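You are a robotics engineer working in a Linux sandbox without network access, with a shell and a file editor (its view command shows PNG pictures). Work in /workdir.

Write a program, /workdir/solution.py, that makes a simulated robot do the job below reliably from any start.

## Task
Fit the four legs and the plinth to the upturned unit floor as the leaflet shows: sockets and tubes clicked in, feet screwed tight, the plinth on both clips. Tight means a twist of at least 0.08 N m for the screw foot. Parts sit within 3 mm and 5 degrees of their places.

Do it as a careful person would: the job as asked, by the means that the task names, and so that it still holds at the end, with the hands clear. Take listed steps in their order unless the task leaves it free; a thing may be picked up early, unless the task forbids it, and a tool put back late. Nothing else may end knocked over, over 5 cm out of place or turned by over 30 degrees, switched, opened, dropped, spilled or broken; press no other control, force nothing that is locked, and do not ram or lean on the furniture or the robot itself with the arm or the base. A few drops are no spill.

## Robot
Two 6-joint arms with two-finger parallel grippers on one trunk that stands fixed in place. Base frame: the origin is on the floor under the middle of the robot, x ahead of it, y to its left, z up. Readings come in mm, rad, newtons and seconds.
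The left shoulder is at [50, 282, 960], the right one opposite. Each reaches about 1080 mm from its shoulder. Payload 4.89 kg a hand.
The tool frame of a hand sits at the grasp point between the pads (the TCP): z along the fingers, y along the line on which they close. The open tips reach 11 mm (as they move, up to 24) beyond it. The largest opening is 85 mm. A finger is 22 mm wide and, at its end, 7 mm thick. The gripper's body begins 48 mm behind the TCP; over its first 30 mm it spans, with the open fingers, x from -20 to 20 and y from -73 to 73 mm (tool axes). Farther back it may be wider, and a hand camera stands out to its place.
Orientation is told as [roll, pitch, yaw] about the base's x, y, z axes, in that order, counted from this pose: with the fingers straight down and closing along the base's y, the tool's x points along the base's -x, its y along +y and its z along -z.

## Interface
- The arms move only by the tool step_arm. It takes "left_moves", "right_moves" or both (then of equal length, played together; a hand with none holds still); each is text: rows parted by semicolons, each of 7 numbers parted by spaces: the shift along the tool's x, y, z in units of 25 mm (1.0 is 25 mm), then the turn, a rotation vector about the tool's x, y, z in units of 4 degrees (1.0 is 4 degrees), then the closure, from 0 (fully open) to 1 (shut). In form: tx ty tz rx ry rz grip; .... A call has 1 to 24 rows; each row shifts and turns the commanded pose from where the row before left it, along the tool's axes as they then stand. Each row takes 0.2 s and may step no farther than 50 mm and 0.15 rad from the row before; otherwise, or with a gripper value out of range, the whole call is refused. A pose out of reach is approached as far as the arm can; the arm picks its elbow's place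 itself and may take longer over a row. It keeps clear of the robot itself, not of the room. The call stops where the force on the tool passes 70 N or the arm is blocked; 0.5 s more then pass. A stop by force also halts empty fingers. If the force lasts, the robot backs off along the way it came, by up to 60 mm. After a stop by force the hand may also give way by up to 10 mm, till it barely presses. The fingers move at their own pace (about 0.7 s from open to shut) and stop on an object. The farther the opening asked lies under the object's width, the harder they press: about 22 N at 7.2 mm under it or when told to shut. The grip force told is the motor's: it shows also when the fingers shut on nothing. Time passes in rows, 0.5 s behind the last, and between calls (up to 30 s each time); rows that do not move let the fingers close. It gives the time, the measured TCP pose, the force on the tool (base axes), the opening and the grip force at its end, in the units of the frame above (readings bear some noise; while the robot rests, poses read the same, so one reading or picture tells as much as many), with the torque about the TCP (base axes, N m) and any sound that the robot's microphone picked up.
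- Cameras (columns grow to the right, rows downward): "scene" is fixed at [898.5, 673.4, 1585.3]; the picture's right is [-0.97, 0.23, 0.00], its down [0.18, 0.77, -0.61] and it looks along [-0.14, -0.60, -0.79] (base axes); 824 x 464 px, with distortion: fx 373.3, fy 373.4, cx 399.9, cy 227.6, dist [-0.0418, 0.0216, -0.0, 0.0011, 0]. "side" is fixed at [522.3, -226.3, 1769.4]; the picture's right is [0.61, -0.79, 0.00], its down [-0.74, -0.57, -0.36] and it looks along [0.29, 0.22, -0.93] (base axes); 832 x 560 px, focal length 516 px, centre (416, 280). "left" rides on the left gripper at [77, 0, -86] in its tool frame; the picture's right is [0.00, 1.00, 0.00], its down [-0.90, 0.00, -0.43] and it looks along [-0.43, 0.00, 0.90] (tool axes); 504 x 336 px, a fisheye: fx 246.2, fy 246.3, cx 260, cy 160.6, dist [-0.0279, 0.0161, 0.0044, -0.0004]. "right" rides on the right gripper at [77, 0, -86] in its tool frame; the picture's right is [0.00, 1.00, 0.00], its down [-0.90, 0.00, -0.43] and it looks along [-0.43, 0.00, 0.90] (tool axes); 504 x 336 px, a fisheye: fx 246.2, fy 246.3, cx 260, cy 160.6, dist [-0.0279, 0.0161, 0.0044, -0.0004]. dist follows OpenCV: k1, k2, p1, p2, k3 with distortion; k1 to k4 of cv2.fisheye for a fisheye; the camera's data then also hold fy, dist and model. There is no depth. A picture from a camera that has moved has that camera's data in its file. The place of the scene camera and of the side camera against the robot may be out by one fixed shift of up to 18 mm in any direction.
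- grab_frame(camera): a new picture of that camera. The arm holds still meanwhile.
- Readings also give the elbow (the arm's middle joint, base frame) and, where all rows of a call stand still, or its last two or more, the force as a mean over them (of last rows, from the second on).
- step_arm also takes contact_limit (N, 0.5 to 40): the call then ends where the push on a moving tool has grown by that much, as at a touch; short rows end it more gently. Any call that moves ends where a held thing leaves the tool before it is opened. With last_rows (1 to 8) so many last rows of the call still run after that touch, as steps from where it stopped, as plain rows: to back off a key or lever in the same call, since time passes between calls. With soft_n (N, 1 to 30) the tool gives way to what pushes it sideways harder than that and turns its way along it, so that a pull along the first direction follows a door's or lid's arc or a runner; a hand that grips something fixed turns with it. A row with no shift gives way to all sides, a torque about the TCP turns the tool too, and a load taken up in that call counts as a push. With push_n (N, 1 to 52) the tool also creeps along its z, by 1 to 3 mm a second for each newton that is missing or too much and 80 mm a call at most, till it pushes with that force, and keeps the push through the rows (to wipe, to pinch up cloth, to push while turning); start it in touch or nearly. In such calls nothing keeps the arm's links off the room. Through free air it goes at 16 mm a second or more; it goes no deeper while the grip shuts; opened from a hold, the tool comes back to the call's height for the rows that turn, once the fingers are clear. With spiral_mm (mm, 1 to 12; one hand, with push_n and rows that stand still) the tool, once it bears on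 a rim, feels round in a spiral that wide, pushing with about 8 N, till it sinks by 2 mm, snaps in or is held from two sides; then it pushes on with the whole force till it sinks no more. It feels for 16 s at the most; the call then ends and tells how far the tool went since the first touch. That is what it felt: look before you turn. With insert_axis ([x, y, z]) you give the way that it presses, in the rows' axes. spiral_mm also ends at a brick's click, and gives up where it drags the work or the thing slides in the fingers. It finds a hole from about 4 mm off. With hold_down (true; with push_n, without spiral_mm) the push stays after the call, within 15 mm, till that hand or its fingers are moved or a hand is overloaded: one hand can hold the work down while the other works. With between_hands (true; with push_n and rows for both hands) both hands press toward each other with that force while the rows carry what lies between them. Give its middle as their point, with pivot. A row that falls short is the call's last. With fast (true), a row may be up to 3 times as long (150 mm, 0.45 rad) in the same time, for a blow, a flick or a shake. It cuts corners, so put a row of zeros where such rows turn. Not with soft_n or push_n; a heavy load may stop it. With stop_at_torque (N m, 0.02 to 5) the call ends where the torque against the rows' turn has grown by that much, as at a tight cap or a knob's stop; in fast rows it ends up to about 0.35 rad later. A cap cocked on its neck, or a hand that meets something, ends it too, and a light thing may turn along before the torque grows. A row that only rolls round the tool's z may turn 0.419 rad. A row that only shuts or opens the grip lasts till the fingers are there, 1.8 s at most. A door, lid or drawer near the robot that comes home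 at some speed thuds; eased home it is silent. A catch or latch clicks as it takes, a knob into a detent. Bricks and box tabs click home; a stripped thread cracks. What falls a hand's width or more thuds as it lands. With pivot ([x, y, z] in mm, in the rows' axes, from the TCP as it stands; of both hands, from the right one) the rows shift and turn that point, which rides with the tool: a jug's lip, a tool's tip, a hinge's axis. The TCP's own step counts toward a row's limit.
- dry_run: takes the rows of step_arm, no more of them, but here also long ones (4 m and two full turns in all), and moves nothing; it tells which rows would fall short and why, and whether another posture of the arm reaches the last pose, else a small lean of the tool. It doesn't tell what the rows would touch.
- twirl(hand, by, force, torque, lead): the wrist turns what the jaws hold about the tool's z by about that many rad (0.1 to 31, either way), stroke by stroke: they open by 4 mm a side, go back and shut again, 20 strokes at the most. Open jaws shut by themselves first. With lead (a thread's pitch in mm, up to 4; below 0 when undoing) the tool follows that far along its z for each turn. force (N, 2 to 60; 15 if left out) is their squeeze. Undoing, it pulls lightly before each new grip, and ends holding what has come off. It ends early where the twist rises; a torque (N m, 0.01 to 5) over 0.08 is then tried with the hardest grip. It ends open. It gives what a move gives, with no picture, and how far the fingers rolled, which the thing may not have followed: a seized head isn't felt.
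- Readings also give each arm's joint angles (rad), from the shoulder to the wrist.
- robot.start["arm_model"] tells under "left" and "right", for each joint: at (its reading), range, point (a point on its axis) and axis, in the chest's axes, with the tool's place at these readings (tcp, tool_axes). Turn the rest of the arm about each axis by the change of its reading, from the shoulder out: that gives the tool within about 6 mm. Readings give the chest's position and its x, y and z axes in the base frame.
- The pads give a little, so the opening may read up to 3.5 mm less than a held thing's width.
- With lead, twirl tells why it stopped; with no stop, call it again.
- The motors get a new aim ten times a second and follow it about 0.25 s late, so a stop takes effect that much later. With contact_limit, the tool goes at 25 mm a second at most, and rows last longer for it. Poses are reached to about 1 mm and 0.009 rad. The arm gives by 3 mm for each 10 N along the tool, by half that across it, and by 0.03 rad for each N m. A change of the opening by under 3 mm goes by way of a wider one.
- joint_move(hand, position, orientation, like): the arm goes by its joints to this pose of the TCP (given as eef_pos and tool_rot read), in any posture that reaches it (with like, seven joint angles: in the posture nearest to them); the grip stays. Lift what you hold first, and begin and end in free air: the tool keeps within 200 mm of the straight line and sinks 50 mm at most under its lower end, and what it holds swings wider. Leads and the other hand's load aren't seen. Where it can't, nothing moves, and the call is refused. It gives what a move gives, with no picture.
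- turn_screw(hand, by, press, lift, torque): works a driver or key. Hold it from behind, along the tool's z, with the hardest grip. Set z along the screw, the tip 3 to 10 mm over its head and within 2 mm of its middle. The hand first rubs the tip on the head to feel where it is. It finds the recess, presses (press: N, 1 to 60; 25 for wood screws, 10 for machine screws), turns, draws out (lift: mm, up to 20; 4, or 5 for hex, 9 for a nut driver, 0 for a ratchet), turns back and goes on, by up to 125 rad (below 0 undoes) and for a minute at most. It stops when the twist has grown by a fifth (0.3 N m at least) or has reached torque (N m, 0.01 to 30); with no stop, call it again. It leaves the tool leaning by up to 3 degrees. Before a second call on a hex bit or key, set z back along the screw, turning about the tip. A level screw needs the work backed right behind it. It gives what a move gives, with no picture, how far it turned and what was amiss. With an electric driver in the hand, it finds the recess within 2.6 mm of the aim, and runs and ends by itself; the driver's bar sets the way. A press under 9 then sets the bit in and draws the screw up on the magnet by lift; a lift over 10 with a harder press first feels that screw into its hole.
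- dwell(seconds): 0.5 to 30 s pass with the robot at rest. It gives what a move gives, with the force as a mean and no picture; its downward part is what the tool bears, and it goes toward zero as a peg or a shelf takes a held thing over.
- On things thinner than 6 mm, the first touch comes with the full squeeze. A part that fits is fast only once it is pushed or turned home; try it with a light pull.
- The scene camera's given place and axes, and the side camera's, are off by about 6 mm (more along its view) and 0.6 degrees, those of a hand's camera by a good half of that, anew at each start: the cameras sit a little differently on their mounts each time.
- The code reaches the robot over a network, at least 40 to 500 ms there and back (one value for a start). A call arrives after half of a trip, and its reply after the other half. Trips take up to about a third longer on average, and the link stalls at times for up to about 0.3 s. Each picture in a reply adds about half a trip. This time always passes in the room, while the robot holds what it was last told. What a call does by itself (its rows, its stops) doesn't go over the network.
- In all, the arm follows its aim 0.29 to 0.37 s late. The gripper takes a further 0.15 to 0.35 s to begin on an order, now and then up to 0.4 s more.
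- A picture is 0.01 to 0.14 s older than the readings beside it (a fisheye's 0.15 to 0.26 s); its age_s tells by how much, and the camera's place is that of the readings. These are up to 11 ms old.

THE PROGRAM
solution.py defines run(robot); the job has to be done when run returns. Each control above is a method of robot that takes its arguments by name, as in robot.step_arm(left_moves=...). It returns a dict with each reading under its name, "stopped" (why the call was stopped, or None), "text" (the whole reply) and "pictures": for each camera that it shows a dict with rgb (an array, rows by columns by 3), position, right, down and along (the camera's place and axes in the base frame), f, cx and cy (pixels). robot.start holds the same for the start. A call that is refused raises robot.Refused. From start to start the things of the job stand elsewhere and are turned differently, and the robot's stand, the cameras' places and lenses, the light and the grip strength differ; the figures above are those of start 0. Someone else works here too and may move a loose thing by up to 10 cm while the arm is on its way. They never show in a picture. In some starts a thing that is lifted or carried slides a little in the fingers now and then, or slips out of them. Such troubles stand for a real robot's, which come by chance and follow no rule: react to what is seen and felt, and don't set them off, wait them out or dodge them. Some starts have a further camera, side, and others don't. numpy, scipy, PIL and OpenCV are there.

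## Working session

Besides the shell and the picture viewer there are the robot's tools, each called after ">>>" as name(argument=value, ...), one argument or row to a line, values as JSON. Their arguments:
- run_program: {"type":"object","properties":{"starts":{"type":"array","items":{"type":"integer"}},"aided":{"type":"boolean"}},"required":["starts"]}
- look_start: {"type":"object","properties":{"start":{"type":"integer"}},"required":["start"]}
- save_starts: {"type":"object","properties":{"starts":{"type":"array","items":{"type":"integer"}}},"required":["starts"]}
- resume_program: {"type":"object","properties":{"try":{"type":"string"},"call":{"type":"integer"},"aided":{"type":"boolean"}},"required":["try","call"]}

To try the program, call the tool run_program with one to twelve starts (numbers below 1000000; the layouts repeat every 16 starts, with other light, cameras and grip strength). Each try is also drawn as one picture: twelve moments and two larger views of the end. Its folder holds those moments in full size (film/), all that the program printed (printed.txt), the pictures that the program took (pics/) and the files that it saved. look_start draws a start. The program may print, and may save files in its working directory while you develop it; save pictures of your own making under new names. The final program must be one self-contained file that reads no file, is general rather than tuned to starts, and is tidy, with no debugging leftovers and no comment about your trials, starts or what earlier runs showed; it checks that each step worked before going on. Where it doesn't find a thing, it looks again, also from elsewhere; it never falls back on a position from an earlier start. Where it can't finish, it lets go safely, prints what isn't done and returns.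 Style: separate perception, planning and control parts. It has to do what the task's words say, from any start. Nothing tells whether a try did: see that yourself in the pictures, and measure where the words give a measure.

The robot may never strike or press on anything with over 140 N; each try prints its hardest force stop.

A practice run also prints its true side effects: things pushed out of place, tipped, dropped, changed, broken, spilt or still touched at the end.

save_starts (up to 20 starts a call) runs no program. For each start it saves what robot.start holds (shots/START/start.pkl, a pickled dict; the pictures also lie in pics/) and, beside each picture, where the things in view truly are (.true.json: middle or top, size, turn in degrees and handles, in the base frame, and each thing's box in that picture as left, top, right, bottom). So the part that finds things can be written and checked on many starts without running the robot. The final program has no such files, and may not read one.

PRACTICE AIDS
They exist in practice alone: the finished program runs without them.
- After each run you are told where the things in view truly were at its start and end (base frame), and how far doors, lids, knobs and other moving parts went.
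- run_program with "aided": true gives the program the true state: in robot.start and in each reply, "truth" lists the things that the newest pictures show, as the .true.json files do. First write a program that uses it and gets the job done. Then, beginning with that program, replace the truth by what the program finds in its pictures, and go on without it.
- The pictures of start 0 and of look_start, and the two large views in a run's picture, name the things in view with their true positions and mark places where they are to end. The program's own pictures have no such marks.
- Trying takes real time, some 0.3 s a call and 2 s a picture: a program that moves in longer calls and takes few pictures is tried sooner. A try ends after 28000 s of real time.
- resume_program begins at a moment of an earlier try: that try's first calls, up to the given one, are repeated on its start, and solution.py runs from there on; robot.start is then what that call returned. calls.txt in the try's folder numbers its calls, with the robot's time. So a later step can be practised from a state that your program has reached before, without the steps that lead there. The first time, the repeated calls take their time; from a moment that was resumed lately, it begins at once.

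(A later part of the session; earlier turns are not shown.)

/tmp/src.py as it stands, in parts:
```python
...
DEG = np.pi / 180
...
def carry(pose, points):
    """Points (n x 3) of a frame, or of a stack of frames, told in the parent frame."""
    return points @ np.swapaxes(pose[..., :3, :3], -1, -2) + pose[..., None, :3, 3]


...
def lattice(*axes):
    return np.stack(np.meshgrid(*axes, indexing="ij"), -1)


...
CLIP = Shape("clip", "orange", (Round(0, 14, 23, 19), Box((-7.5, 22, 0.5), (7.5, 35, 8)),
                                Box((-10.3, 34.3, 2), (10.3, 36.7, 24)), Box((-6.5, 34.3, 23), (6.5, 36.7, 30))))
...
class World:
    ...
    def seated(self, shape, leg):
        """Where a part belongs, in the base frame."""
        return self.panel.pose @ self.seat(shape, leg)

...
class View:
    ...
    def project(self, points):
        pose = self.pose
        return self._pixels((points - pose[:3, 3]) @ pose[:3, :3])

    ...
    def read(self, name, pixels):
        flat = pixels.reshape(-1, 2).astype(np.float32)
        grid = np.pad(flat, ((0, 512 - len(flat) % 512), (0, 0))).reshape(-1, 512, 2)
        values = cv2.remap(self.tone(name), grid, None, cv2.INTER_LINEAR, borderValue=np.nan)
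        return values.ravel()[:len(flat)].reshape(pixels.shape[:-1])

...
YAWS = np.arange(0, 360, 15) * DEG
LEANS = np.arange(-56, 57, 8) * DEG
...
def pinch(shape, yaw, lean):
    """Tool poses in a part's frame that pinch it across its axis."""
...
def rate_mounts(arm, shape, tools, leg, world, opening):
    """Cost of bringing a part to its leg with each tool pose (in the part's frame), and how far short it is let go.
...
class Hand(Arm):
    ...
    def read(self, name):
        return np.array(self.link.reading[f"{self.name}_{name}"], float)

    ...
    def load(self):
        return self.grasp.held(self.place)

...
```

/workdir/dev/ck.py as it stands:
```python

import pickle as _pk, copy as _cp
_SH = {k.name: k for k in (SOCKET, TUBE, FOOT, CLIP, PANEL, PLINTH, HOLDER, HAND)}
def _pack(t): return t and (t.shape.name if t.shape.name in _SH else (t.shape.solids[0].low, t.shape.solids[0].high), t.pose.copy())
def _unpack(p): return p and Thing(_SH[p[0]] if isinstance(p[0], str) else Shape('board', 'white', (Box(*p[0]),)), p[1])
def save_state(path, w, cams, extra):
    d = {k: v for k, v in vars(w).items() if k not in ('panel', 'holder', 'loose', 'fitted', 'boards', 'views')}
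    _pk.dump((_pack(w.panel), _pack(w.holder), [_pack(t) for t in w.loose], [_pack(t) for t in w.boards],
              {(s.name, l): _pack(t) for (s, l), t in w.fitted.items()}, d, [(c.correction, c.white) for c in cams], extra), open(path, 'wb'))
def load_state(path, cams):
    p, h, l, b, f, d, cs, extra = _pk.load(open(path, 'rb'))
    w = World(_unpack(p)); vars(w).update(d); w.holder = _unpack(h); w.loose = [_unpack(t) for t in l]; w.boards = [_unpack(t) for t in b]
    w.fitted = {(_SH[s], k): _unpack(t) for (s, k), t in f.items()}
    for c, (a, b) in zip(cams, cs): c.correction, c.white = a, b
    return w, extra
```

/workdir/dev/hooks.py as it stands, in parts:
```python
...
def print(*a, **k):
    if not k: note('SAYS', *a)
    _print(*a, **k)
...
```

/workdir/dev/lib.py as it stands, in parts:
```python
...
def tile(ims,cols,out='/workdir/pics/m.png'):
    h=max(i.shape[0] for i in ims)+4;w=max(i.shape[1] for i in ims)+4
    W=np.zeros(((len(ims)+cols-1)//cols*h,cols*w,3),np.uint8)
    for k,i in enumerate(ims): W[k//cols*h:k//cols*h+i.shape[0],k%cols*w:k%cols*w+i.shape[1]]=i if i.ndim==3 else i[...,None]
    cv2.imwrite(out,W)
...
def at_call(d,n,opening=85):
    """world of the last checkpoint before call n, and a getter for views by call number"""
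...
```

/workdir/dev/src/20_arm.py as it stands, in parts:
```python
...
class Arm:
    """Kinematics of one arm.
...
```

```bash
cd /workdir; cat dev/src/30_see.py | sed -n 330,697p
```

```text
                      for view in views])
    return [views[index] for index in np.argsort(-merit)[:count] if merit[index] > 0.1 * merit.max()]


def bench_grid(level, step, window):
    (x0, x1), (y0, y1) = window
    return lattice(np.arange(x0, x1, step), np.arange(y0, y1, step), np.atleast_1d(level))


def find_table(views, world):
    """The wooden top all round the panel, as the lines (a, b, c) of its convex outline."""
    points = bench_grid(world.table, 10, BENCH)[:, :, 0]
    covered = world.panel.distance(points) < 15
    top = covered | ndimage.binary_opening(consensus(views, "wood", points) > 0.75, np.ones((3, 3)))
    labels, _ = ndimage.label(ndimage.binary_dilation(top, iterations=5))
    return ConvexHull(points[top & (labels == labels[covered][0])][:, :2]).equations


def find_plinth(views, table):
    """The plinth standing on its long edge, its pockets toward its own -y, as a list of one or none."""
    points = bench_grid(table + 130, 5, BENCH)[:, :, 0]
    labels, count = ndimage.label(consensus(views, "green", points) > 0.7)
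    if not count:
        return []
    ridge = points[labels == 1 + np.bincount(labels.ravel())[1:].argmax()]
    along = np.linalg.svd(ridge - ridge.mean(0), full_matrices=False)[2][0]
    plinth = Thing(PLINTH, shift(*ridge.mean(0)[:2], table + 6) @ turn(Z, np.arctan2(along[1], along[0])))
    plinth.views = best_views(views, plinth, 10)
    moved, agreement = fit([plinth], plinth.views, [], (30, 30, 5, 0, 0, 0.2), (25, 15, 8, 4, 3))
    poses = moved @ plinth.pose @ turn(Z, [0, np.pi])
    pockets = np.array([[x, -16, POCKET_LEVEL + 11] for x in (-105, -95, -85, 85, 95, 105)])
    shade = [consensus(views, "black", carry(pose, pockets), [Thing(PLINTH, pose)]).mean() for pose in poses]
    plinth.pose = poses[np.argmax(shade)]
    return [plinth] if agreement > 0.5 else []


def find_holder(views, world):
    """The block with four holes in which some sockets come; None if there is none to be seen."""
    points = bench_grid(world.table + 18, 2.5, BENCH)[:, :, 0]
    shade = consensus(views, "black", points)
    ring = np.pad(np.zeros((13, 13)), 1, constant_values=1)
    spots = ndimage.uniform_filter(shade, 3) - ndimage.maximum_filter(shade, footprint=ring)
    holes = list(points[(spots > 0.3) & (spots == ndimage.maximum_filter(spots, 9))])
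    holes += [part.pose[:3, 3] for part in world.loose if part.shape is SOCKET and part.pose[2, 3] > world.table + 3]
    holes, pattern, best, most = np.reshape(holes, (-1, 3))[:, :2], np.pad(HOLDER.holes, ((0, 0), (0, 1))), None, 2
    for a, b in itertools.permutations(holes, 2):
        if abs(length(b - a) - 90) < 6:
            pose = shift(*(a + b) / 2, world.table + 18) @ turn(Z, np.arctan2(*(b - a)[::-1])) @ shift(0, 45, 0)
            matches = np.sum(cKDTree(holes).query(carry(pose, pattern)[:, :2])[0] < 7)
            if matches > most:
                best, most = pose, matches
    return None if best is None else Thing(HOLDER, best)


def textured_points(views):
    """Points in space that two views show with the same look."""
    sift, features, points = cv2.SIFT_create(contrastThreshold=0.03), [], [np.zeros((0, 3))]
    for view in views:
        marks, looks = sift.detectAndCompute(cv2.cvtColor(view.rgb, cv2.COLOR_RGB2GRAY), view.free)
        if len(marks) > 1:
            features.append((view.eye, view.rays(np.array([mark.pt for mark in marks])), unit(np.sqrt(looks))))
    for (eye_a, rays_a, looks_a), (eye_b, rays_b, looks_b) in itertools.combinations(features, 2):
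        on_line = abs(unit(np.cross(rays_a, eye_b - eye_a)) @ rays_b.T) < 0.005
        alike = looks_a @ looks_b.T * on_line
        match = alike.argmax(1)
        a, b = rays_a, rays_b[match]
        normal = np.cross(a, b)
        depth = np.sum(np.cross(eye_b - eye_a, b) * normal, 1) / (np.sum(normal ** 2, 1) + 1e-9)
        good = (alike.max(1) > 0.9) & (length(normal) > 0.2) & (depth > 100) & (depth < 900)
        points.append(eye_a + (a * depth[:, None])[good])
    return np.vstack(points)


def find_boards(views, world):
    """Printed boards that stand on the bench, such as the leaflet, as boxes to keep clear of."""
    points = textured_points(views)
    points = points[(points[:, 2] > world.table + 40) & (points[:, 2] < world.table + 360)]
    for thing in world.things():
        points = points[thing.distance(points) > 15]
    boards, random = [], np.random.default_rng(0)
    while len(points) > 40:
        tree = cKDTree(points)
        seeds = points[random.integers(len(points), size=600)]
        pairs = points[np.take_along_axis(tree.query(seeds, 40)[1], random.integers(10, 40, size=(600, 2)), 1)]
        normals = unit(np.cross(pairs[:, 0] - seeds, pairs[:, 1] - seeds))
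        offsets = points - seeds[:, None]
        near = (abs(np.sum(offsets * normals[:, None], -1)) < 5) & (length(offsets) < 300)
        sheet = near[np.argmax(near.sum(1) * (abs(normals[:, 2]) < 0.8) * (length(normals) > 0.5))]
        if sheet.sum() < 40:
            break
        for _ in range(3):
            middle = points[sheet].mean(0)
            normal = np.linalg.svd(points[sheet] - middle, full_matrices=False)[2][2]
            sheet = (abs((points - middle) @ normal) < 6) & (cKDTree(points[sheet]).query(points)[0] < 60)
        normal *= np.sign(normal[2])
        level = unit(np.cross(Z, normal))
        pose = frame(np.column_stack([level, np.cross(normal, level), normal]), middle)
        low, high = np.percentile(carry(inverse(pose), points[sheet]), (1, 99), axis=0)
        foot = (world.table - middle[2]) / max(pose[2, 1], 0.3)
        box = Box((low[0] - 35, foot, -150), (high[0] + 35, high[1] + 35, 3))
        boards.append(Thing(Shape("board", "white", (box,)), pose))
        points = points[(boards[-1].distance(points) > 20) & ~sheet]
    return boards


# How each part can come to rest: (tilt from upright, turns about its own axis).
RESTS = {
    SOCKET: ((0, (0,)), (27, (0,)), (103, (0,)), (180, (0,))),
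    TUBE: ((0, (0,)), (90, (0,))),
    FOOT: ((0, (0,)), (79, (0,)), (180, (0,))),
    CLIP: ((0, (0,)), (165, (90,)), (90, (-35, 35, 145, 215))),
}
STANDING = 45 * DEG             # a part tilted farther has fallen over
VOXEL = 5.0


@cache
def resting_poses(shape):
    """Ways for a part to rest on level ground, its middle over the origin: (pose, tilt, stencil)."""
    ways = []
    for tilt, rolls in RESTS[shape]:
        headings = np.arange(0, 360, 24) if tilt % 180 or shape is CLIP else [0]
        for yaw, roll in itertools.product(headings, rolls):
            pose = turn(Z, yaw * DEG) @ turn(Y, tilt * DEG) @ turn(Z, roll * DEG) @ shift(*-shape.middle)
            pose[2, 3] -= carry(pose, shape.rim)[:, 2].min()
            ways.append((pose, tilt * DEG, stencil(Thing(shape, pose))))
    return ways


def stencil(thing):
    """Some voxels inside a thing and some close around it."""
    high = np.minimum(abs(carry(thing.pose, thing.shape.rim)).max(0) / VOXEL + 3, (16, 16, 30)).astype(int)
    cells = lattice(np.arange(-high[0], high[0] + 1), np.arange(-high[1], high[1] + 1), np.arange(high[2]))
    depth = thing.distance((cells + 0.5 * Z) * VOXEL)
    sheltered = np.flip(np.maximum.accumulate(np.flip(depth < 0, 2), 2), 2)
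    random = np.random.default_rng(0)
    groups = cells[depth < (0 if thing.shape is CLIP else -2)], cells[(depth > 5) & (depth < 12) & ~sheltered]
    return [random.permutation(group)[:70] for group in groups]


def propose(shapes, views, world, window, screens, fallen):
    """Guesses (score, thing, tilt) where the views agree on a part's colour, best first."""
    points = bench_grid(world.table + VOXEL * (np.arange(36) + 0.5), VOXEL, np.array(window) + (-80, 80))
    tone, volume = shapes[0].tone, np.zeros(points.shape[:-1], np.float32)
    seeds = consensus(views, tone, points[:, :, [2, 6]], screens).max(-1) > 0.7
    seeds &= inside(world.table_outline, points[:, :, 0]) > -40
    for known in (*world.loose, *world.fitted.values()):
        seeds &= known.distance(points[:, :, 4]) > 4
    inner = (slice(16, -16),) * 2
    seeds = ndimage.binary_opening(seeds, np.ones((2, 2)) if tone == "dark" else np.ones((1, 1)))
    near = ndimage.binary_dilation(seeds, iterations=4)
    volume[near] = consensus(views, tone, points[near], screens)
    spots = np.argwhere(ndimage.binary_dilation(seeds, iterations=3)[inner]) + 16
    starts, strides = np.ravel_multi_index((*spots.T, 0), volume.shape), np.array(volume.strides) // 4
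    low_points = points[tuple(spots.T)][:, 2]
    over_board = np.max([board.distance(low_points) < 5 for board in (world.panel, world.holder) if board], 0)
    guesses = []
    for shape in shapes:
        for pose, tilt, voxels in resting_poses(shape):
            if tilt > STANDING and not fallen:
                continue
            body, margin = (cells @ strides for cells in voxels)
            for level in (0, 1, 4) if shape is SOCKET and tilt == 0 else (0, 4):
                cells = (starts + level)[:, None]
                score = volume.ravel()[cells + body].mean(1) - 0.7 * volume.ravel()[cells + margin].mean(1)
                score = np.where(over_board | (level < 4), score, 0)
                while len(score) and score.max() > 0.42:
                    spot = spots[score.argmax()]
                    place = shift(*points[spot[0], spot[1], 0, :2], world.table + level * VOXEL) @ pose
                    guesses.append((score.max(), Thing(shape, place), tilt))
                    score[length(spots - spot) < 7] = 0
    return sorted(guesses, key=lambda guess: -guess[0])


def likeness(part, views, others):
    """How well the colours within a part's outline suit it, from 0 to 1."""
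    core = carry(part.pose, part.shape.rim[::3] * (0.8, 0.8, 0.8) + 0.2 * part.shape.middle)
    if part.shape is CLIP:
        core = carry(part.pose, np.vstack([circle(21, 7, 8)[0], [[0, 30, 5], [0, 35.5, 14]]]))
    screens = [other for other in others if other.shape.tone != part.shape.tone]
    values = np.array([view.sample(part.shape.tone, core, screens) for view in views])
    fill = np.nansum(values) / max(np.isfinite(values).sum(), 1)
    facing = [view for view in views if unit(view.eye - part.middle) @ part.pose[:3, 2] > 0.6]
    if part.shape in (SOCKET, FOOT) and facing:
        top = median([view.sample("r", carry(part.pose, circle(9, 42, 5)[0])) for view in facing], None)
        fill *= 0.5 if top is not None and (top > 0.28) != (part.shape is FOOT) else 1
    return fill


def settle(part, views, others, spans=(9, 5, 3, 2)):
    """Fits a loose part to the views; returns how well it suits them, from 0 to 1."""
    upright = abs(part.pose[2, 2]) > 0.999
    spread = (10, 10, 3, 0.03, 0.03, 0.4) if upright else (10, 10, 3, 0.3, 0.3, 0.3)
    moved, agreement = fit([part], views, others, spread, spans)
    part.pose = moved @ part.pose
    return agreement * likeness(part, views, others)


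def is_supported(part, world):
    """Whether a part's lowest point is on the table, on a board or down a hole of one."""
    lowest = carry(part.pose, part.shape.rim)[:, 2].min() - world.table
    levels = (1, 6, 19) if part.shape is SOCKET else (1, 19)
    return min(abs(lowest - level) for level in levels) < 4.5


def find_parts(shapes, views, world, window, fallen=False):
    """Parts of these shapes (all of one tone) within the window that the world does not yet know."""
    screens = world.stock(PLINTH) + world.boards
    guesses, found = propose(shapes, views, world, window, screens, fallen), []
    while guesses:
        centre = guesses[0][1].middle
        rivals = {}
        for score, part, tilt in guesses:
            if length((part.middle - centre)[:2]) < 22 and score > guesses[0][0] - 0.2:
                rivals.setdefault((part.shape, tilt), []).append(part)
        others, chosen = world.things() + found, best_views(views, guesses[0][1], 7)
        others = [other for other in others if other.distance(centre[None])[0] < 200]
        trials = [trial for group in rivals.values() for trial in group[:3]]
        rough = np.array([settle(part, chosen[:5], others, (9, 6, 4)) for part in trials])
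        trials = [trials[index] for index in np.argsort(-rough)[:4] if rough[index] > max(rough.max() - 0.2, 0.25)]
        for part in trials:
            merit = settle(part, chosen, others, (6, 3, 2)) - 0.08 * (slant(part.pose) > STANDING)
            part.views, part.merit = chosen, merit * is_supported(part, world)
        part = max(trials, key=lambda part: part.merit, default=None)
        if part and part.merit > 0.4 and all(other.distance(part.middle[None])[0] > 2 for other in others):
            found.append(part)
            guesses = [guess for guess in guesses if part.distance(guess[1].middle[None])[0] > 14]
        guesses = [guess for guess in guesses if length((guess[1].middle - centre)[:2]) >= 22]
    return sorted(found, key=lambda part: -part.merit)


# ---- second looks

def around(place, reach):
    return tuple((middle - reach, middle + reach) for middle in place[:2])


def share_in_view(thing, view, others):
    screens = [other for other in others if not other.shape.holes]
    return np.isfinite(view.sample("r", carry(thing.pose, thing.shape.rim[::5]), screens)).mean()


def follow_part(part, view, world):
    """Refines a loose part's place with a new view; False if the view doesn't have it there.

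    Where its edges are lost against a dark ground, it is enough that its colour fills its outline.
    The spin of a round part on end cannot be seen, and is left as it is.
    """
    others, spin = world.things([part]), 0.1 * (part.shape in (CLIP, PLINTH) or abs(part.pose[2, 2]) < 0.99)
    if share_in_view(part, view, others) < 0.3:
        return True
    moved, agreement = fit([part], [view], others, (6, 6, 0, 0, 0, 2 * spin), (7, 4, 3, 2))
    now = Thing(part.shape, moved @ part.pose)
    if length(now.middle - part.middle) > 8 or likeness(now, [view], others) < 0.5:
        return False
    if agreement < 0.4:
        return agreement > 0.15 and likeness(part, [view], others) > 0.75
    if length(now.middle - part.middle) > 3:
        part.pose, part.views = now.pose, []
    part.views = [view] + part.views[:7]
    tilt = 0.1 if slant(part.pose) > 5 * DEG and len(part.views) > 1 else 0
    part.pose = fit([part], part.views, others, (3, 3, 1, tilt, tilt, spin), (3, 2))[0] @ part.pose
    return True


def gone_parts(view, world, place, reach):
    """The loose parts near a place that this view ought to show but doesn't."""
    near = [part for part in world.loose if length((part.middle - place)[:2]) < reach]
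    return [part for part in near if share_in_view(part, view, world.things([part])) > 0.7
            and likeness(part, [view], world.things([part])) < 0.3]


def follow_panel(views, world, screens=()):
    """Corrects the place of the panel and of what is on it; False if the views don't have it near there.

    A single view is less exact than the several that it was found from, so it only tells of a clear shift.
    """
    others = world.things([world.panel]) + list(screens)
    moved, agreement = fit([world.panel], views, others, (4, 4, 0, 0, 0, 0.02), (8, 5, 3, 2))
    holes = carry(world.panel.pose, np.pad(PANEL.holes, ((0, 0), (0, 1))))
    if agreement > 0.5 and length(carry(moved, holes) - holes).max() > (2.5 if len(views) < 3 else 0.7):
        world.move_panel(moved)
    return agreement > 0.5


def seek_panel(views, world):
    """Finds the panel again after it has been shifted and turned a little; False if that fails."""
    pose = world.panel.pose
    points = bench_grid(pose[2, 3], 5, around(pose[:3, 3], 340))[:, :, 0]
    bright = np.float32(consensus(views, "white", points) > 0.6)
    cells = 5 * lattice(np.arange(-43, 44), np.arange(-43, 44), [0])[:, :, 0]
    guesses = []
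    for yaw in heading(pose) + np.arange(-45, 46, 3) * DEG:
        gap = Thing(PANEL, turn(Z, yaw)).distance(cells - 9 * Z)
        score = cv2.matchTemplate(bright, np.float32((gap < 0) - 2.0 * (gap > 0) * (gap < 15)), cv2.TM_CCORR)
        spot = np.add(np.unravel_index(score.argmax(), score.shape), 43)
        guesses.append((score.max(), shift(*points[tuple(spot)]) @ turn(Z, yaw)))
    world.move_panel(max(guesses, key=lambda guess: guess[0])[1] @ inverse(pose))
    if follow_panel(views, world) and follow_panel(views, world):
        return True
    world.move_panel(pose @ inverse(world.panel.pose))
    return False


def find_on_leg(shape, leg, views, world):
    """A part of this shape as the views show it on the leg, at or a little above its seat; None if they don't."""
    seat = world.seated(shape, leg)
    others = world.things([world.fitted.get((shape, leg))])
    part = Thing(shape, raised(seat, 5 * (shape is FOOT)), views)
    if shape is CLIP:
        part.pose, agreement = find_tongue(part, views, others)
    else:
        moved, agreement = fit([part], views, others, (1.5, 1.5, 4, 0.01, 0.01, 0), (9, 6, 4, 3))
        part.pose = moved @ part.pose
    part.merit = agreement * likeness(part, views, others)
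    return part if part.merit > 0.35 else None


def follow_held(part, tool, view, others):
    """A held part's pose, corrected where the view shows that it has clearly slid between the pads."""
    seen, others = (Thing(TUBE_END, part.pose), [part]) if part.shape is TUBE else (part, others)
    moved, agreement = fit([seen], [view], others, (0.8, 0.1, 0.8, 0.001, 0.015, 0.001), (9, 6, 4, 3, 2), tool)
    ends = carry(part.pose, np.outer((0, 2), part.shape.middle))
    slide = length((carry(moved, ends) - ends) * (1, 1, 0.5)).max()
    return moved @ part.pose if agreement > 0.4 and slide > 3 else part.pose


def follow_plinth(plinth, views, others):
    """The pose of the hanging plinth once it is fitted to the views; None if they don't have it there."""
    moved, agreement = fit([plinth], views, others, (5, 5, 5, 0.02, 0.02, 0.03), (12, 8, 4, 3, 2))
    return moved @ plinth.pose if agreement > 0.4 else None


def plinth_sunk(plinth, view):
    """How far the held plinth has sunk between the pads, from how narrow its top looks to the hand's own camera."""
    eye, (_, half, top) = carry(inverse(plinth.pose), view.eye[None])[0], PLINTH.solids[0].high
    across = lattice(eye[0] * np.linspace(0.4, 0.9, 6), np.linspace(-1.5, 1.5, 120) * half, [top])[:, :, 0]
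    share = median(1.5 * view.sample("green", carry(plinth.pose, across)).mean(1), 1)
    return (eye[2] - top) * (1 / share - 1) if share > 0.3 else 0.0


def follow_held_plinth(plinth, tool, views, others):
    """The pose of the held plinth, which may have sunk and swung between the pads; None if it isn't seen there."""
    best, most = None, 0.4
    for drop, swung in itertools.product((0, 12, -12, 24, 36), (0, -0.1, 0.1)):
        guess = Thing(PLINTH, raised(tool @ turn(Y, swung) @ inverse(tool) @ plinth.pose, -drop))
        moved, agreement = fit([guess], views, others, (5, 0.3, 5, 0.002, 0.05, 0.002), (12, 8, 4, 3, 2), tool)
        if agreement > most + 0.05 * (best is not None):
            best, most = moved @ guess.pose, agreement
    return best


def find_tongue(clip, views, others):
    """The pose of a clip on its leg, whichever way it faces, and the share of its outline that agrees."""
    poses = clip.pose @ turn(Z, np.arange(0, 360, 6) * DEG)
    tongue = lattice((-8, 0, 8), (35.5,), (6, 14, 22)).reshape(-1, 3)
    turned = Thing(CLIP, poses[consensus(views, "orange", carry(poses, tongue), others).mean(1).argmax()])
    moved, agreement = fit([turned], views, others, (0.5, 0.5, 1, 0, 0, 0.2), (6, 4, 3, 2))
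    return moved @ turned.pose, agreement


def clip_is_askew(leg, views, world):
    """Whether the views show that a clip's arm, whose tongue the plinth hides, does not point outward."""
    seat = world.seated(CLIP, leg)
    screens = world.things([world.fitted[CLIP, leg]]) + [Thing(Shape("collar", "orange", CLIP.solids[:1]), seat)]
    arm = carry(seat, lattice((-5, 0, 5), (27, 30, 33), (2, 5)).reshape(-1, 3))
    values = np.array([view.sample("orange", arm, screens) for view in views])
    return np.isfinite(values).sum() >= 10 and np.nanmean(values) < 0.25
```

```bash
cd /workdir; cat dev/lib.py | head -70; ls runs/038_start1149/pics | grep png | tr '\n' ' ' | cut -c1-2500; echo; ls runs/038_start1250/pics | grep png | tr '\n' ' '| cut -c1-2500
```

```text
import glob,pickle,sys,time,warnings
warnings.simplefilter('ignore')
exec(compile(''.join(open(f).read() for f in sorted(glob.glob('/workdir/dev/src/*.py'))),'src','exec'))
open('/tmp/src.py','w').write(''.join(open(f).read() for f in sorted(glob.glob('/workdir/dev/src/*.py'))))
np.set_printoptions(precision=1,suppress=True,linewidth=170)
def old_survey(d):
    cams={'L':Camera(),'R':Camera()}
    views=[View(pickle.load(open(f'{d}/{h}{k}.pkl','rb'))[0],cams[h],85) for k in range(9) for h in 'LR']
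    T=pickle.load(open(f'{d}/truth.pkl','rb')); return views,T
def draw(view,things,scale=2,crop=None,tone=None,others=(),span=3):
    im=view.rgb[...,::-1] if tone is None else np.repeat((np.clip(view.tone(tone),0,1)*255).astype(np.uint8)[...,None],3,2)
    im=(255*(im/255.)**.75).astype(np.uint8); im[view.free==0]=im[view.free==0]//2+np.array([60,0,0],np.uint8)
    im=cv2.resize(im,None,fx=scale,fy=scale,interpolation=cv2.INTER_CUBIC)
    for t in things:
        e=find_edges(view,t,[o for o in list(things)+list(others) if o is not t],span,edge_tone(t.shape,span))
        for u,o in zip(view.project(e.points),e.offset):
            cv2.circle(im,tuple(np.round((u+.5)*scale-.5).astype(int)),1,(0,255,0) if abs(o)<.8 else (0,0,255),-1)
    if crop is not None: im=im[max(0,int(crop[1]*scale)):int(crop[3]*scale),max(0,int(crop[0]*scale)):int(crop[2]*scale)]
    return im
def tile(ims,cols,out='/workdir/pics/m.png'):
    h=max(i.shape[0] for i in ims)+4;w=max(i.shape[1] for i in ims)+4
    W=np.zeros(((len(ims)+cols-1)//cols*h,cols*w,3),np.uint8)
    for k,i in enumerate(ims): W[k//cols*h:k//cols*h+i.shape[0],k%cols*w:k%cols*w+i.shape[1]]=i if i.ndim==3 else i[...,None]
    cv2.imwrite(out,W)
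STARTS=[0,1,2,3,4,6,7,8,9,10,13,14]
def survey_data(s):
    log,T,st=pickle.load(open(f'/workdir/runs/010_start{s}/survey.pkl','rb'))
    cams={'left':Camera(),'right':Camera()}
    seen={}
    for t in T:
        if t: seen[(t['name'],tuple(t['centre']))]=t
    return [View(p,cams[h],w) for h,p,w in log],list(seen.values()),st
def calibrated(s):
    views,T,st=survey_data(s); p=find_panel(views[:14]); balance_white(views,p); a=calibrate(views,p); return views,T,st,p,a
def compare(parts,T):
    out=[]; left=list(parts)
    for t in T:
        n=[k for k in ('socket','tube','foot','clip') if k in t['name']]
        if not n: continue
        def c(p): return carry(p.pose,np.array([[0,7,15.]]))[0] if p.shape is CLIP else p.middle
        p=min(left,key=lambda p:np.linalg.norm(c(p)-t['centre']),default=None)
        if p is None or np.linalg.norm(c(p)-t['centre'])>25: out.append(f"MISS {n[0]} {t['centre']} T{t['tilt']}"); continue
        left.remove(p); e=c(p)-t['centre']; dt=slant(p.pose)/DEG-t['tilt']; dy=wrap(heading(p.pose)-t['yaw']*DEG)/DEG if p.shape is CLIP and t['tilt']<5 else 0
        if p.shape.name!=n[0] or np.linalg.norm(e)>2.5 or abs(dt)>4 or abs(dy)>4 or p.merit<.6: out.append(f"{n[0]}{'' if p.shape.name==n[0] else '->'+p.shape.name} {[int(x) for x in t['centre']]} T{t['tilt']} e{e.round(1)} dt{dt:.0f} dy{dy:.0f} m{p.merit:.2f}")
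    return out+[f'EXTRA {p.shape.name} {p.middle.round()} T{slant(p.pose)/DEG:.0f} m{p.merit:.2f}' for p in left]
import json,os,re
def run_views(d,openings={}):
    """call number -> View, cameras calibrated from the run's survey"""
    cams={'left':Camera(),'right':Camera()}; V={}
    calls=[int(l.split()[0]) for l in open(f'/workdir/runs/{d}/calls.txt') if 'grab_frame' in l]
    files=sorted([f for f in glob.glob(f'/workdir/runs/{d}/pics/*.png') if int(os.path.basename(f).split('_')[0])>0],key=lambda f:int(os.path.basename(f).split('_')[0]))
    for n,f in zip(calls[len(calls)-len(files):],files):
        h=os.path.basename(f)[:-4].split('_')[1]
        if h in cams:
            p=json.load(open(f[:-4]+'.json')); p['rgb']=cv2.imread(f)[...,::-1].copy(); V[int(n)]=(p,h)
    first=[View(p,cams[h],85) for p,h in [V[k] for k in sorted(V)[:20]]]
    p=find_panel(first[:14]); balance_white(first,p); calibrate(first,p)
    def get(n,opening=85):
        v=View(V[n][0],cams[V[n][1]],opening); v.tool=v.nominal@inverse(CAMERA_ON_TOOL); return v
    return get,first,p
def pic_views(d,cams,opening=85):
    out=[]
    for f in sorted(glob.glob(f'/workdir/runs/{d}/pics/*.png'),key=lambda f:int(os.path.basename(f).split('_')[0])):
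        n,h=os.path.basename(f)[:-4].split('_')
        if h in cams and int(n)>0:
            p=json.load(open(f[:-4]+'.json')); p['rgb']=cv2.imread(f)[...,::-1].copy(); out.append(View(p,cams[h],opening))
    return out
exec(open('/workdir/dev/ck.py').read())
def at_call(d,n,opening=85):
    """world of the last checkpoint before call n, and a getter for views by call number"""
000_left.png 000_right.png 000_scene.png 000_side.png 003_left.png 005_right.png 007_left.png 008_right.png 011_left.png 012_right.png 014_left.png 015_right.png 018_left.png 019_right.png 021_left.png 022_right.png 025_left.png 026_right.png 031_left.png 035_left.png 038_left.png 042_right.png 045_right.png 047_right.png 052_left.png 056_left.png 061_left.png 068_left.png 075_left.png 079_left.png 082_left.png 087_left.png 093_left.png 100_left.png 104_left.png 107_left.png 112_left.png 118_left.png 125_left.png 128_left.png 132_left.png 136_left.png 143_left.png 150_left.png 157_right.png 161_right.png 165_right.png 173_right.png 176_right.png 178_right.png 182_left.png 184_left.png 187_left.png 193_left.png 197_left.png 201_left.png 208_left.png 214_left.png 218_left.png 221_left.png 225_left.png 231_left.png 237_left.png 240_left.png 244_left.png 249_left.png 254_left.png 261_left.png 264_left.png 267_left.png 271_left.png 277_left.png 283_left.png 288_right.png 291_right.png 295_right.png 301_right.png 306_right.png 309_right.png 312_right.png 317_right.png 323_right.png 328_right.png 334_right.png 336_right.png 338_right.png 341_left.png 344_left.png 347_left.png 350_left.png 352_left.png 354_left.png 360_right.png 362_right.png 364_right.png 367_right.png 369_right.png 372_right.png 375_left.png 377_left.png 380_left.png 384_left.png 385_right.png 388_left.png 389_right.png 391_left.png 392_right.png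 394_left.png 395_right.png 397_left.png 398_right.png 400_left.png 401_right.png 403_left.png 404_right.png 408_left.png 412_left.png 414_left.png 417_right.png 419_right.png 421_right.png 425_left.png 426_right.png 429_left.png 430_right.png 432_left.png 433_right.png 435_left.png 436_right.png 438_left.png 439_right.png 441_left.png 442_right.png 444_left.png 445_right.png 449_right.png 452_right.png 454_right.png 457_left.png 459_left.png 462_left.png 466_left.png 467_right.png 469_left.png 470_right.png 473_left.png 474_right.png 476_left.png 477_right.png 479_left.png 480_right.png 482_left.png 483_right.png 485_left.png 486_right.png 490_left.png 493_left.png 495_left.png 499_right.png 501_right.png 503_right.png 507_left.png 508_right.png 510_left.png 511_right.png 513_left.png 514_right.png 516_left.png 517_right.png 519_left.png 520_right.png 522_left.png 523_right.png 526_left.png 527_right.png 531_right.png 533_right.png 535_right.png 538_left.png 540_left.png 543_left.png 548_left.png 549_right.png 551_left.png 552_right.png 554_left.png 555

000_left.png 000_right.png 000_scene.png 000_side.png 003_left.png 004_right.png 007_left.png 008_right.png 011_left.png 012_right.png 014_left.png 015_right.png 018_left.png 019_right.png 021_left.png 022_right.png 025_left.png 026_right.png 031_left.png 034_left.png 037_left.png 042_right.png 044_right.png 047_right.png 053_left.png 056_left.png 062_left.png 069_left.png 076_left.png 081_left.png 084_left.png 089_left.png 095_left.png 102_left.png 107_left.png 110_left.png 116_left.png 122_left.png 129_left.png 132_left.png 137_left.png 141_left.png 148_left.png 155_left.png 160_right.png 163_right.png 167_right.png 175_right.png 178_right.png 180_right.png 184_left.png 186_left.png 188_left.png 194_right.png 197_right.png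 204_right.png 209_right.png 216_right.png 220_left.png 225_left.png 229_left.png 234_left.png 241_left.png 244_left.png 247_left.png 252_left.png 258_left.png 265_left.png 268_left.png 271_left.png 275_left.png 281_left.png 287_left.png 292_right.png 295_right.png 299_right.png 304_right.png 311_right.png 314_right.png 318_right.png 322_right.png 328_right.png 333_right.png 338_right.png 340_right.png 343_right.png 346_left.png 348_left.png 350_left.png 353_left.png 356_left.png 358_left.png 361_right.png 363_right.png 365_right.png 369_right.png 371_right.png 373_right.png 376_left.png 378_left.png 380_left.png 385_left.png 386_right.png 388_left.png 389_right.png 391_left.png 392_right.png 394_left.png 395_right.png 397_left.png 398_right.png 400_left.png 401_right.png 403_left.png 404_right.png 409_left.png 411_left.png 413_left.png 416_right.png 418_right.png 421_right.png 425_left.png 426_right.png 428_left.png 429_right.png 431_left.png 432_right.png 434_left.png 435_right.png 437_left.png 438_right.png 440_left.png 441_right.png 443_left.png 444_right.png 449_right.png 451_right.png 453_right.png 456_left.png 458_left.png 460_left.png 464_left.png 465_right.png 468_left.png 469_right.png 471_left.png 472_right.png 474_left.png 475_right.png 477_left.png 478_right.png 480_left.png 481_right.png 483_left.png 484_right.png 488_left.png 490_left.png 492_left.png 496_right.png 498_right.png 500_right.png 504_left.png 505_right.png 507_left.png 508_right.png 510_left.png 511_right.png 513_left.png 514_right.png 516_left.png 517_right.png 519_left.png 520_right.png 522_left.png 523_right.png 528_right.png 530_right.png 532_right.png 535_left.png 537_left.png 539_left.png 543_left.png 544_right.png 547_left.png 548_right.png 550_left.pn
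```

```bash
cd /workdir; sed -n 70,100p dev/lib.py; cat > dev/q6.py <<'E'
exec(open('/workdir/dev/lib.py').read())
ims=[]
for d,n0 in (('038_start1149',282),('038_start1250',286)):
    w,get=at_call(d,n0)
    calls=[int(l.split()[0]) for l in open(f'/workdir/runs/{d}/calls.txt') if 'grab_frame' in l]
    cs=[c for c in calls if c>=n0][:6]
    print(cs)
    for c in cs:
        v=get(c); im=v.rgb[...,::-1]; im=(255*(im/255.)**.75).astype(np.uint8)
        u=v.project(carry(w.seated(CLIP,1 if '1149' in d else 0),np.array([[0,0,40.]])))[0]
        x,y=int(np.clip(u[0],70,434)),int(np.clip(u[1],70,266))
        ims.append(cv2.resize(im[y-70:y+70,x-70:x+70],None,fx=2.2,fy=2.2,interpolation=cv2.INTER_CUBIC))
        print(c,v.tool[:3,3], v.tool[:3,2])
tile(ims,6)
E
python dev/q6.py
```

```text
    """world of the last checkpoint before call n, and a getter for views by call number"""
    cks=sorted(int(f.split('ck')[-1][:-4]) for f in glob.glob(f'/workdir/runs/{d}/ck*.pkl'))
    cams={'left':Camera(),'right':Camera()}
    w,extra=load_state(f'/workdir/runs/{d}/ck{max(c for c in cks if c<n)}.pkl',list(cams.values()))
    calls=[int(l.split()[0]) for l in open(f'/workdir/runs/{d}/calls.txt') if 'grab_frame' in l]
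    files=sorted([f for f in glob.glob(f'/workdir/runs/{d}/pics/*.png') if int(os.path.basename(f).split('_')[0])>0],key=lambda f:int(os.path.basename(f).split('_')[0]))
    F=dict(zip(calls[len(calls)-len(files):],files))
    def get(k,opening=opening):
        f=F[k]; p=json.load(open(f[:-4]+'.json')); p['rgb']=cv2.imread(f)[...,::-1].copy()
        v=View(p,cams[os.path.basename(f)[:-4].split('_')[1]],opening); v.tool=v.nominal@inverse(CAMERA_ON_TOOL); return v
    get.calls=sorted(k for k in F if F[k][:-4].endswith(("left","right")))
    return w,get
[282, 287, 292, 294, 296, 299]
282 [824.  -10.4 917. ] [-0.   0.1 -1. ]
287 [824.5 -10.5 877.4] [-0.   0.1 -1. ]
292 [ 711.6   38.6 1029.3] [-0.3  0.1 -1. ]
294 [ 632.    16.8 1030. ] [ 0.5  0.3 -0.8]
296 [ 656.4  113.9 1029.9] [ 0.1 -0.4 -0.9]
299 [ 691.   -16.3 1032.2] [-0.   0.5 -0.8]
[286, 291, 296, 298, 300, 303]
286 [878.7 104.2 918. ] [ 0.3  0.2 -0.9]
291 [879.  103.9 877.9] [ 0.4  0.2 -0.9]
296 [ 745.6  -21.2 1030.4] [-0.3  0.1 -1. ]
298 [ 674.4  -50.3 1029.6] [ 0.5  0.3 -0.8]
300 [ 709.2   64.3 1030.3] [ 0.1 -0.4 -0.9]
303 [ 599.4   73.  1028.2] [ 0.6 -0.2 -0.8]
```

View /workdir/pics/m.png

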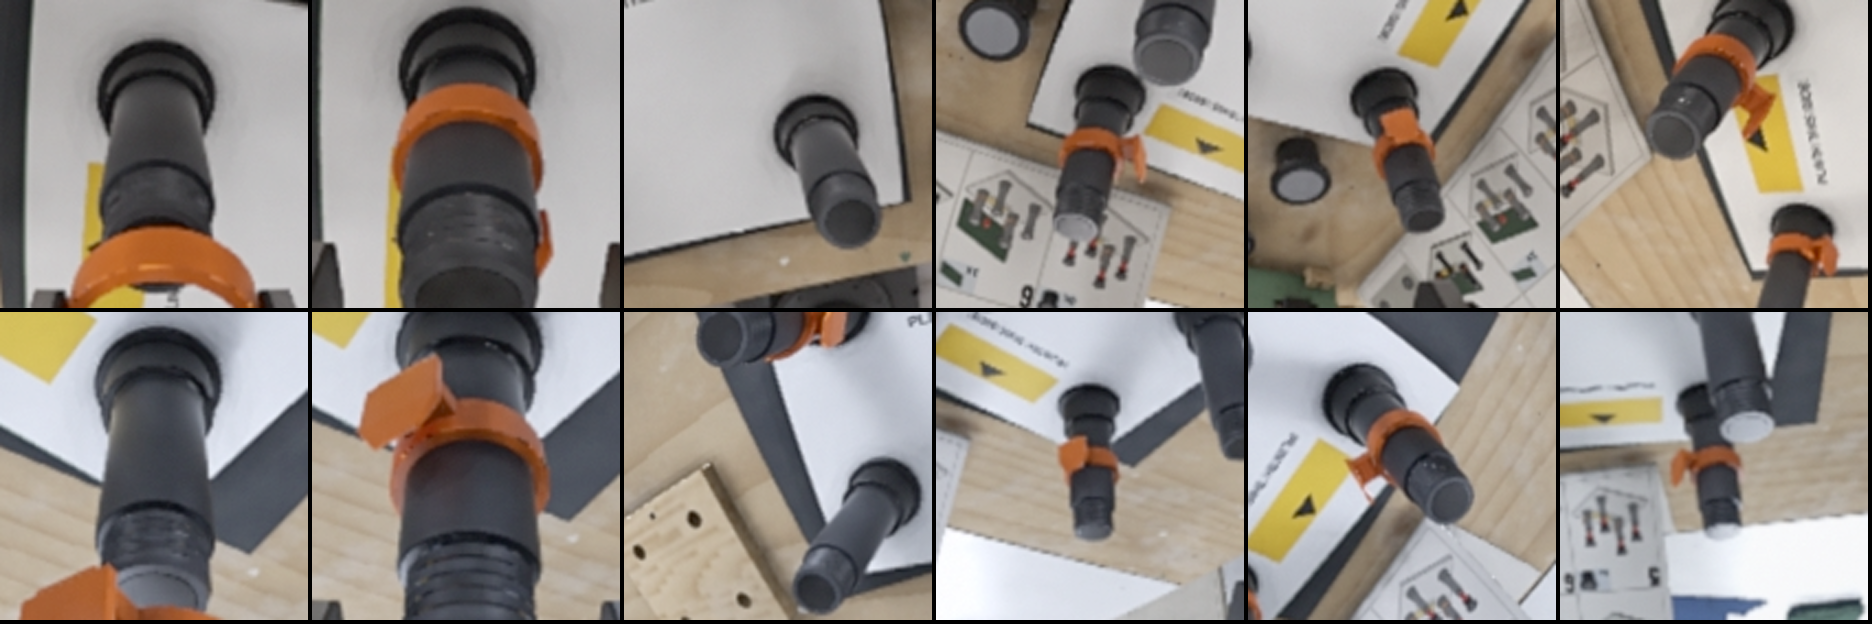

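```bash
cd /workdir; grep -h "PICK clip" runs/03[0-9]_start*/log.txt | sed 's/.*lean //' | awk '{print $1}' | sort -n | uniq -c; cat > dev/q7.py <<'E'
exec(open('/workdir/dev/lib.py').read())
import json
w,get=at_call('038_start1149',270)
st=pickle.load(open('/workdir/shots/0/start.pkl','rb'))
for name in ('left','right'):
    arm=Arm(name,st); arm.partner=[]
    for leg in (0,1):
        tools = pinch(CLIP, *lattice(YAWS, LEANS).reshape(-1, 2).T)
        c,h=rate_mounts(arm,CLIP,tools,leg,w,62)
        h=np.where(np.isfinite(c),h,99).reshape(len(YAWS),-1)
        print(name,leg,dict(zip((LEANS/DEG).round().astype(int).tolist(),h.min(0).tolist())))
E
python dev/q7.py; cat dev/src/20_arm.py
```

```text
      1 -32
      1 -24
      4 -16
      9 -8
      2 0
     14 8
     15 16
     17 24
      9 32
      3 40
left 0 {-56: 20, -48: 1, -40: 1, -32: 20, -24: 38, -16: 38, -8: 38, 0: 38, 8: 38, 16: 38, 24: 38, 32: 20, 40: 1, 48: 1, 56: 20}
left 1 {-56: 20, -48: 1, -40: 1, -32: 20, -24: 38, -16: 38, -8: 38, 0: 38, 8: 38, 16: 38, 24: 38, 32: 20, 40: 1, 48: 1, 56: 20}
right 0 {-56: 38, -48: 38, -40: 20, -32: 20, -24: 38, -16: 99, -8: 99, 0: 99, 8: 99, 16: 99, 24: 38, 32: 20, 40: 20, 48: 38, 56: 38}
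right 1 {-56: 1, -48: 1, -40: 1, -32: 20, -24: 38, -16: 38, -8: 38, 0: 38, 8: 38, 16: 38, 24: 38, 32: 20, 40: 1, 48: 1, 56: 1}


# ======================================================================================
# The arms
# ======================================================================================

FULL_OPENING = 85.0
TOOL_DOWN = frame(np.diag([-1.0, 1.0, -1.0]))
CAMERA_ON_TOOL = frame(np.array([[0, -0.903, -0.4296], [1, 0, 0], [0, -0.4296, 0.903]]), (77, 0, -86))
HAND = Shape("hand", "dark", (Box((-14, -24, -48), (14, 24, 24)), Box((-22, -72, -95), (22, 72, -35)),
                              Box((-62, -32, -135), (104, 32, -78)), Round(-250, -90, 45)))


def tool_pose(position, yaw=0.0, lean=0.0):
    """Fingers down, leaned about their closing line by lean and turned about the vertical by yaw."""
    return frame(origin=position) @ turn(Z, yaw) @ turn(Y, -np.asarray(lean)) @ TOOL_DOWN


def finger_tip(opening):
    """How far the finger tips reach beyond the TCP."""
    return np.sqrt(57.0 ** 2 - (opening / 2 - 6) ** 2) - 33


def hand_spheres(opening, closes_to=None):
    """The gripper as rows of (x, y, z, radius) in the tool frame, with the tips' way as it closes."""
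    half, tip = opening / 2, finger_tip(opening)
    longest = finger_tip(opening if closes_to is None else closes_to)
    elbow = 54 + 11 * opening / FULL_OPENING
    finger = [(x, half + 3.5, z, 3.5) for x in (-8.3, 0, 8.3) for z in (longest - 2.8, tip - 11, tip - 21, tip - 31)]
    finger += [(x, y, z, 10) for x in (-8, 8) for y, z in
               ((half + 11, tip - 44), (half + 21, tip - 53), ((half + 21 + elbow) / 2, -55), (elbow, -70),
                (elbow, -85), (0, -58), (18, -58), (36, -58))]
    finger += [(0, 30, -82, 22), (82, 8, -102, 21)]
    body = [(0, 0, -82, 22), (52, 0, -115, 18), (-42, 0, -102, 20), (0, 0, -125, 42), (0, 0, -160, 42),
            (0, 0, -200, 42)]
    return np.array(finger + [(x, -y, z, radius) for x, y, z, radius in finger if y] + body, float)


class Arm:
    """Kinematics of one arm.

    A posture is (azimuth, out, up, pitch, splay, roll): the direction of the arm's plane, the
    place of the first wrist joint in that plane, and the three wrist angles.
    """
    UPPER, FORE, OFFSET, WRIST, TOOL = 425.0, 392.0, 134.0, 100.0, 242.0
    REACH, ROLL, LINK_RADIUS = 814.0, 3.0, 58.0

    def __init__(self, name, start):
        self.name, self.side = name, 1 if name == "left" else -1
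        joint = np.array(start["arm_model"][name]["point"][0])
        self.base = start["chest position"] + joint @ np.array(start["chest axes"])
        self.parking = tool_pose((450, 520 * self.side, 1090))
        self.partner = []           # the other arm, as it stands while this one works

    def posture(self, pose):
        along = pose[..., :3, 2]
        wrist = pose[..., :3, 3] - self.TOOL * along - self.base
        radius = np.maximum(np.hypot(wrist[..., 0], wrist[..., 1]), self.OFFSET + 1)
        azimuth = np.arctan2(wrist[..., 1], wrist[..., 0]) + self.side * np.arcsin(self.OFFSET / radius)
        ahead = along[..., 0] * np.cos(azimuth) + along[..., 1] * np.sin(azimuth)
        aside = along[..., 1] * np.cos(azimuth) - along[..., 0] * np.sin(azimuth)
        pitch, splay = np.arctan2(ahead, -along[..., 2]), np.arcsin(np.clip(aside, -1, 1))
        rest = inverse(self._wrist_axes(azimuth, pitch, splay)) @ pose
        out = np.sqrt(radius ** 2 - self.OFFSET ** 2) - self.WRIST * np.cos(pitch)
        up = wrist[..., 2] - self.WRIST * np.sin(pitch)
        return np.stack([azimuth, out, up, pitch, splay, heading(rest)], -1)

    @staticmethod
    def _wrist_axes(azimuth, pitch, splay):
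        return turn(Z, azimuth) @ turn(Y, -pitch) @ turn(X, splay) @ TOOL_DOWN

    def pose(self, posture):
        azimuth, out, up, pitch, splay, roll = np.moveaxis(posture, -1, 0)
        wrist = shift(out + self.WRIST * np.cos(pitch), -self.side * self.OFFSET, up + self.WRIST * np.sin(pitch))
        centre = self.base + (turn(Z, azimuth) @ wrist)[..., :3, 3]
        return frame(origin=centre) @ self._wrist_axes(azimuth, pitch, splay) @ turn(Z, roll) @ shift(0, 0, self.TOOL)

    def slack(self, pose):
        """Reach to spare at these poses; below zero where the arm cannot take them."""
        _, out, up, pitch, splay, roll = np.moveaxis(self.posture(pose), -1, 0)
        allowed = (abs(roll) < self.ROLL) & (abs(splay) < 62 * DEG) & (pitch > -55 * DEG) & (pitch < 75 * DEG)
        return np.where(allowed & (out > 150), self.REACH - np.hypot(out, up), -1000.0)

    def pulled_in(self, pose, slack=4.0):
        """The same pose, drawn toward the shoulder as far as it takes to reach it."""
        posture = self.posture(pose)
        longest = np.sqrt(np.maximum((self.REACH - slack) ** 2 - posture[..., 2] ** 2, 0))
        posture[..., 1] = np.minimum(posture[..., 1], longest)
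        return self.pose(posture)

    def bulk(self, pose):
        """The hand and the arm behind it as things to keep clear of."""
        centres, _ = self.spheres(pose[None], np.zeros((0, 4)))
        link = Shape("arm", "dark", (Round(-50, 50, 50),))
        return [Thing(HAND, pose)] + [Thing(link, shift(*centre)) for centre in centres[0]]

    def spheres(self, poses, hand):
        """Centres (n x m x 3) and radii (m) of spheres round the hand, the wrist and the forearm."""
        azimuth, out, up, pitch, _, _ = self.posture(poses).T
        span = np.minimum(np.hypot(out, up), self.UPPER + self.FORE - 0.1)
        rise = np.arctan2(up, out) + np.arccos((self.UPPER ** 2 + span ** 2 - self.FORE ** 2) / (2 * self.UPPER * span))
        joint = np.stack([out, 0 * out, up], -1)
        elbow = self.UPPER * np.stack([np.cos(rise), 0 * rise, np.sin(rise)], -1)
        inward, link = -self.side * Y, np.stack([np.cos(pitch), 0 * pitch, np.sin(pitch)], -1)
        centres = [joint + share * (elbow - joint) for share in np.arange(0, 0.9, 0.1)]
        centres += [joint + across * inward for across in (-15, 45, 90)]
        centres += [joint + self.OFFSET * inward + reach * link for reach in (-20, 15, 55, 100)]
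        links = self.base + np.stack(centres, 1) @ np.swapaxes(turn(Z, azimuth)[:, :3, :3], 1, 2)
        radii = np.concatenate([hand[:, 3], np.full(len(centres), self.LINK_RADIUS)])
        return np.concatenate([carry(poses, hand[:, :3]), links], 1), radii
```

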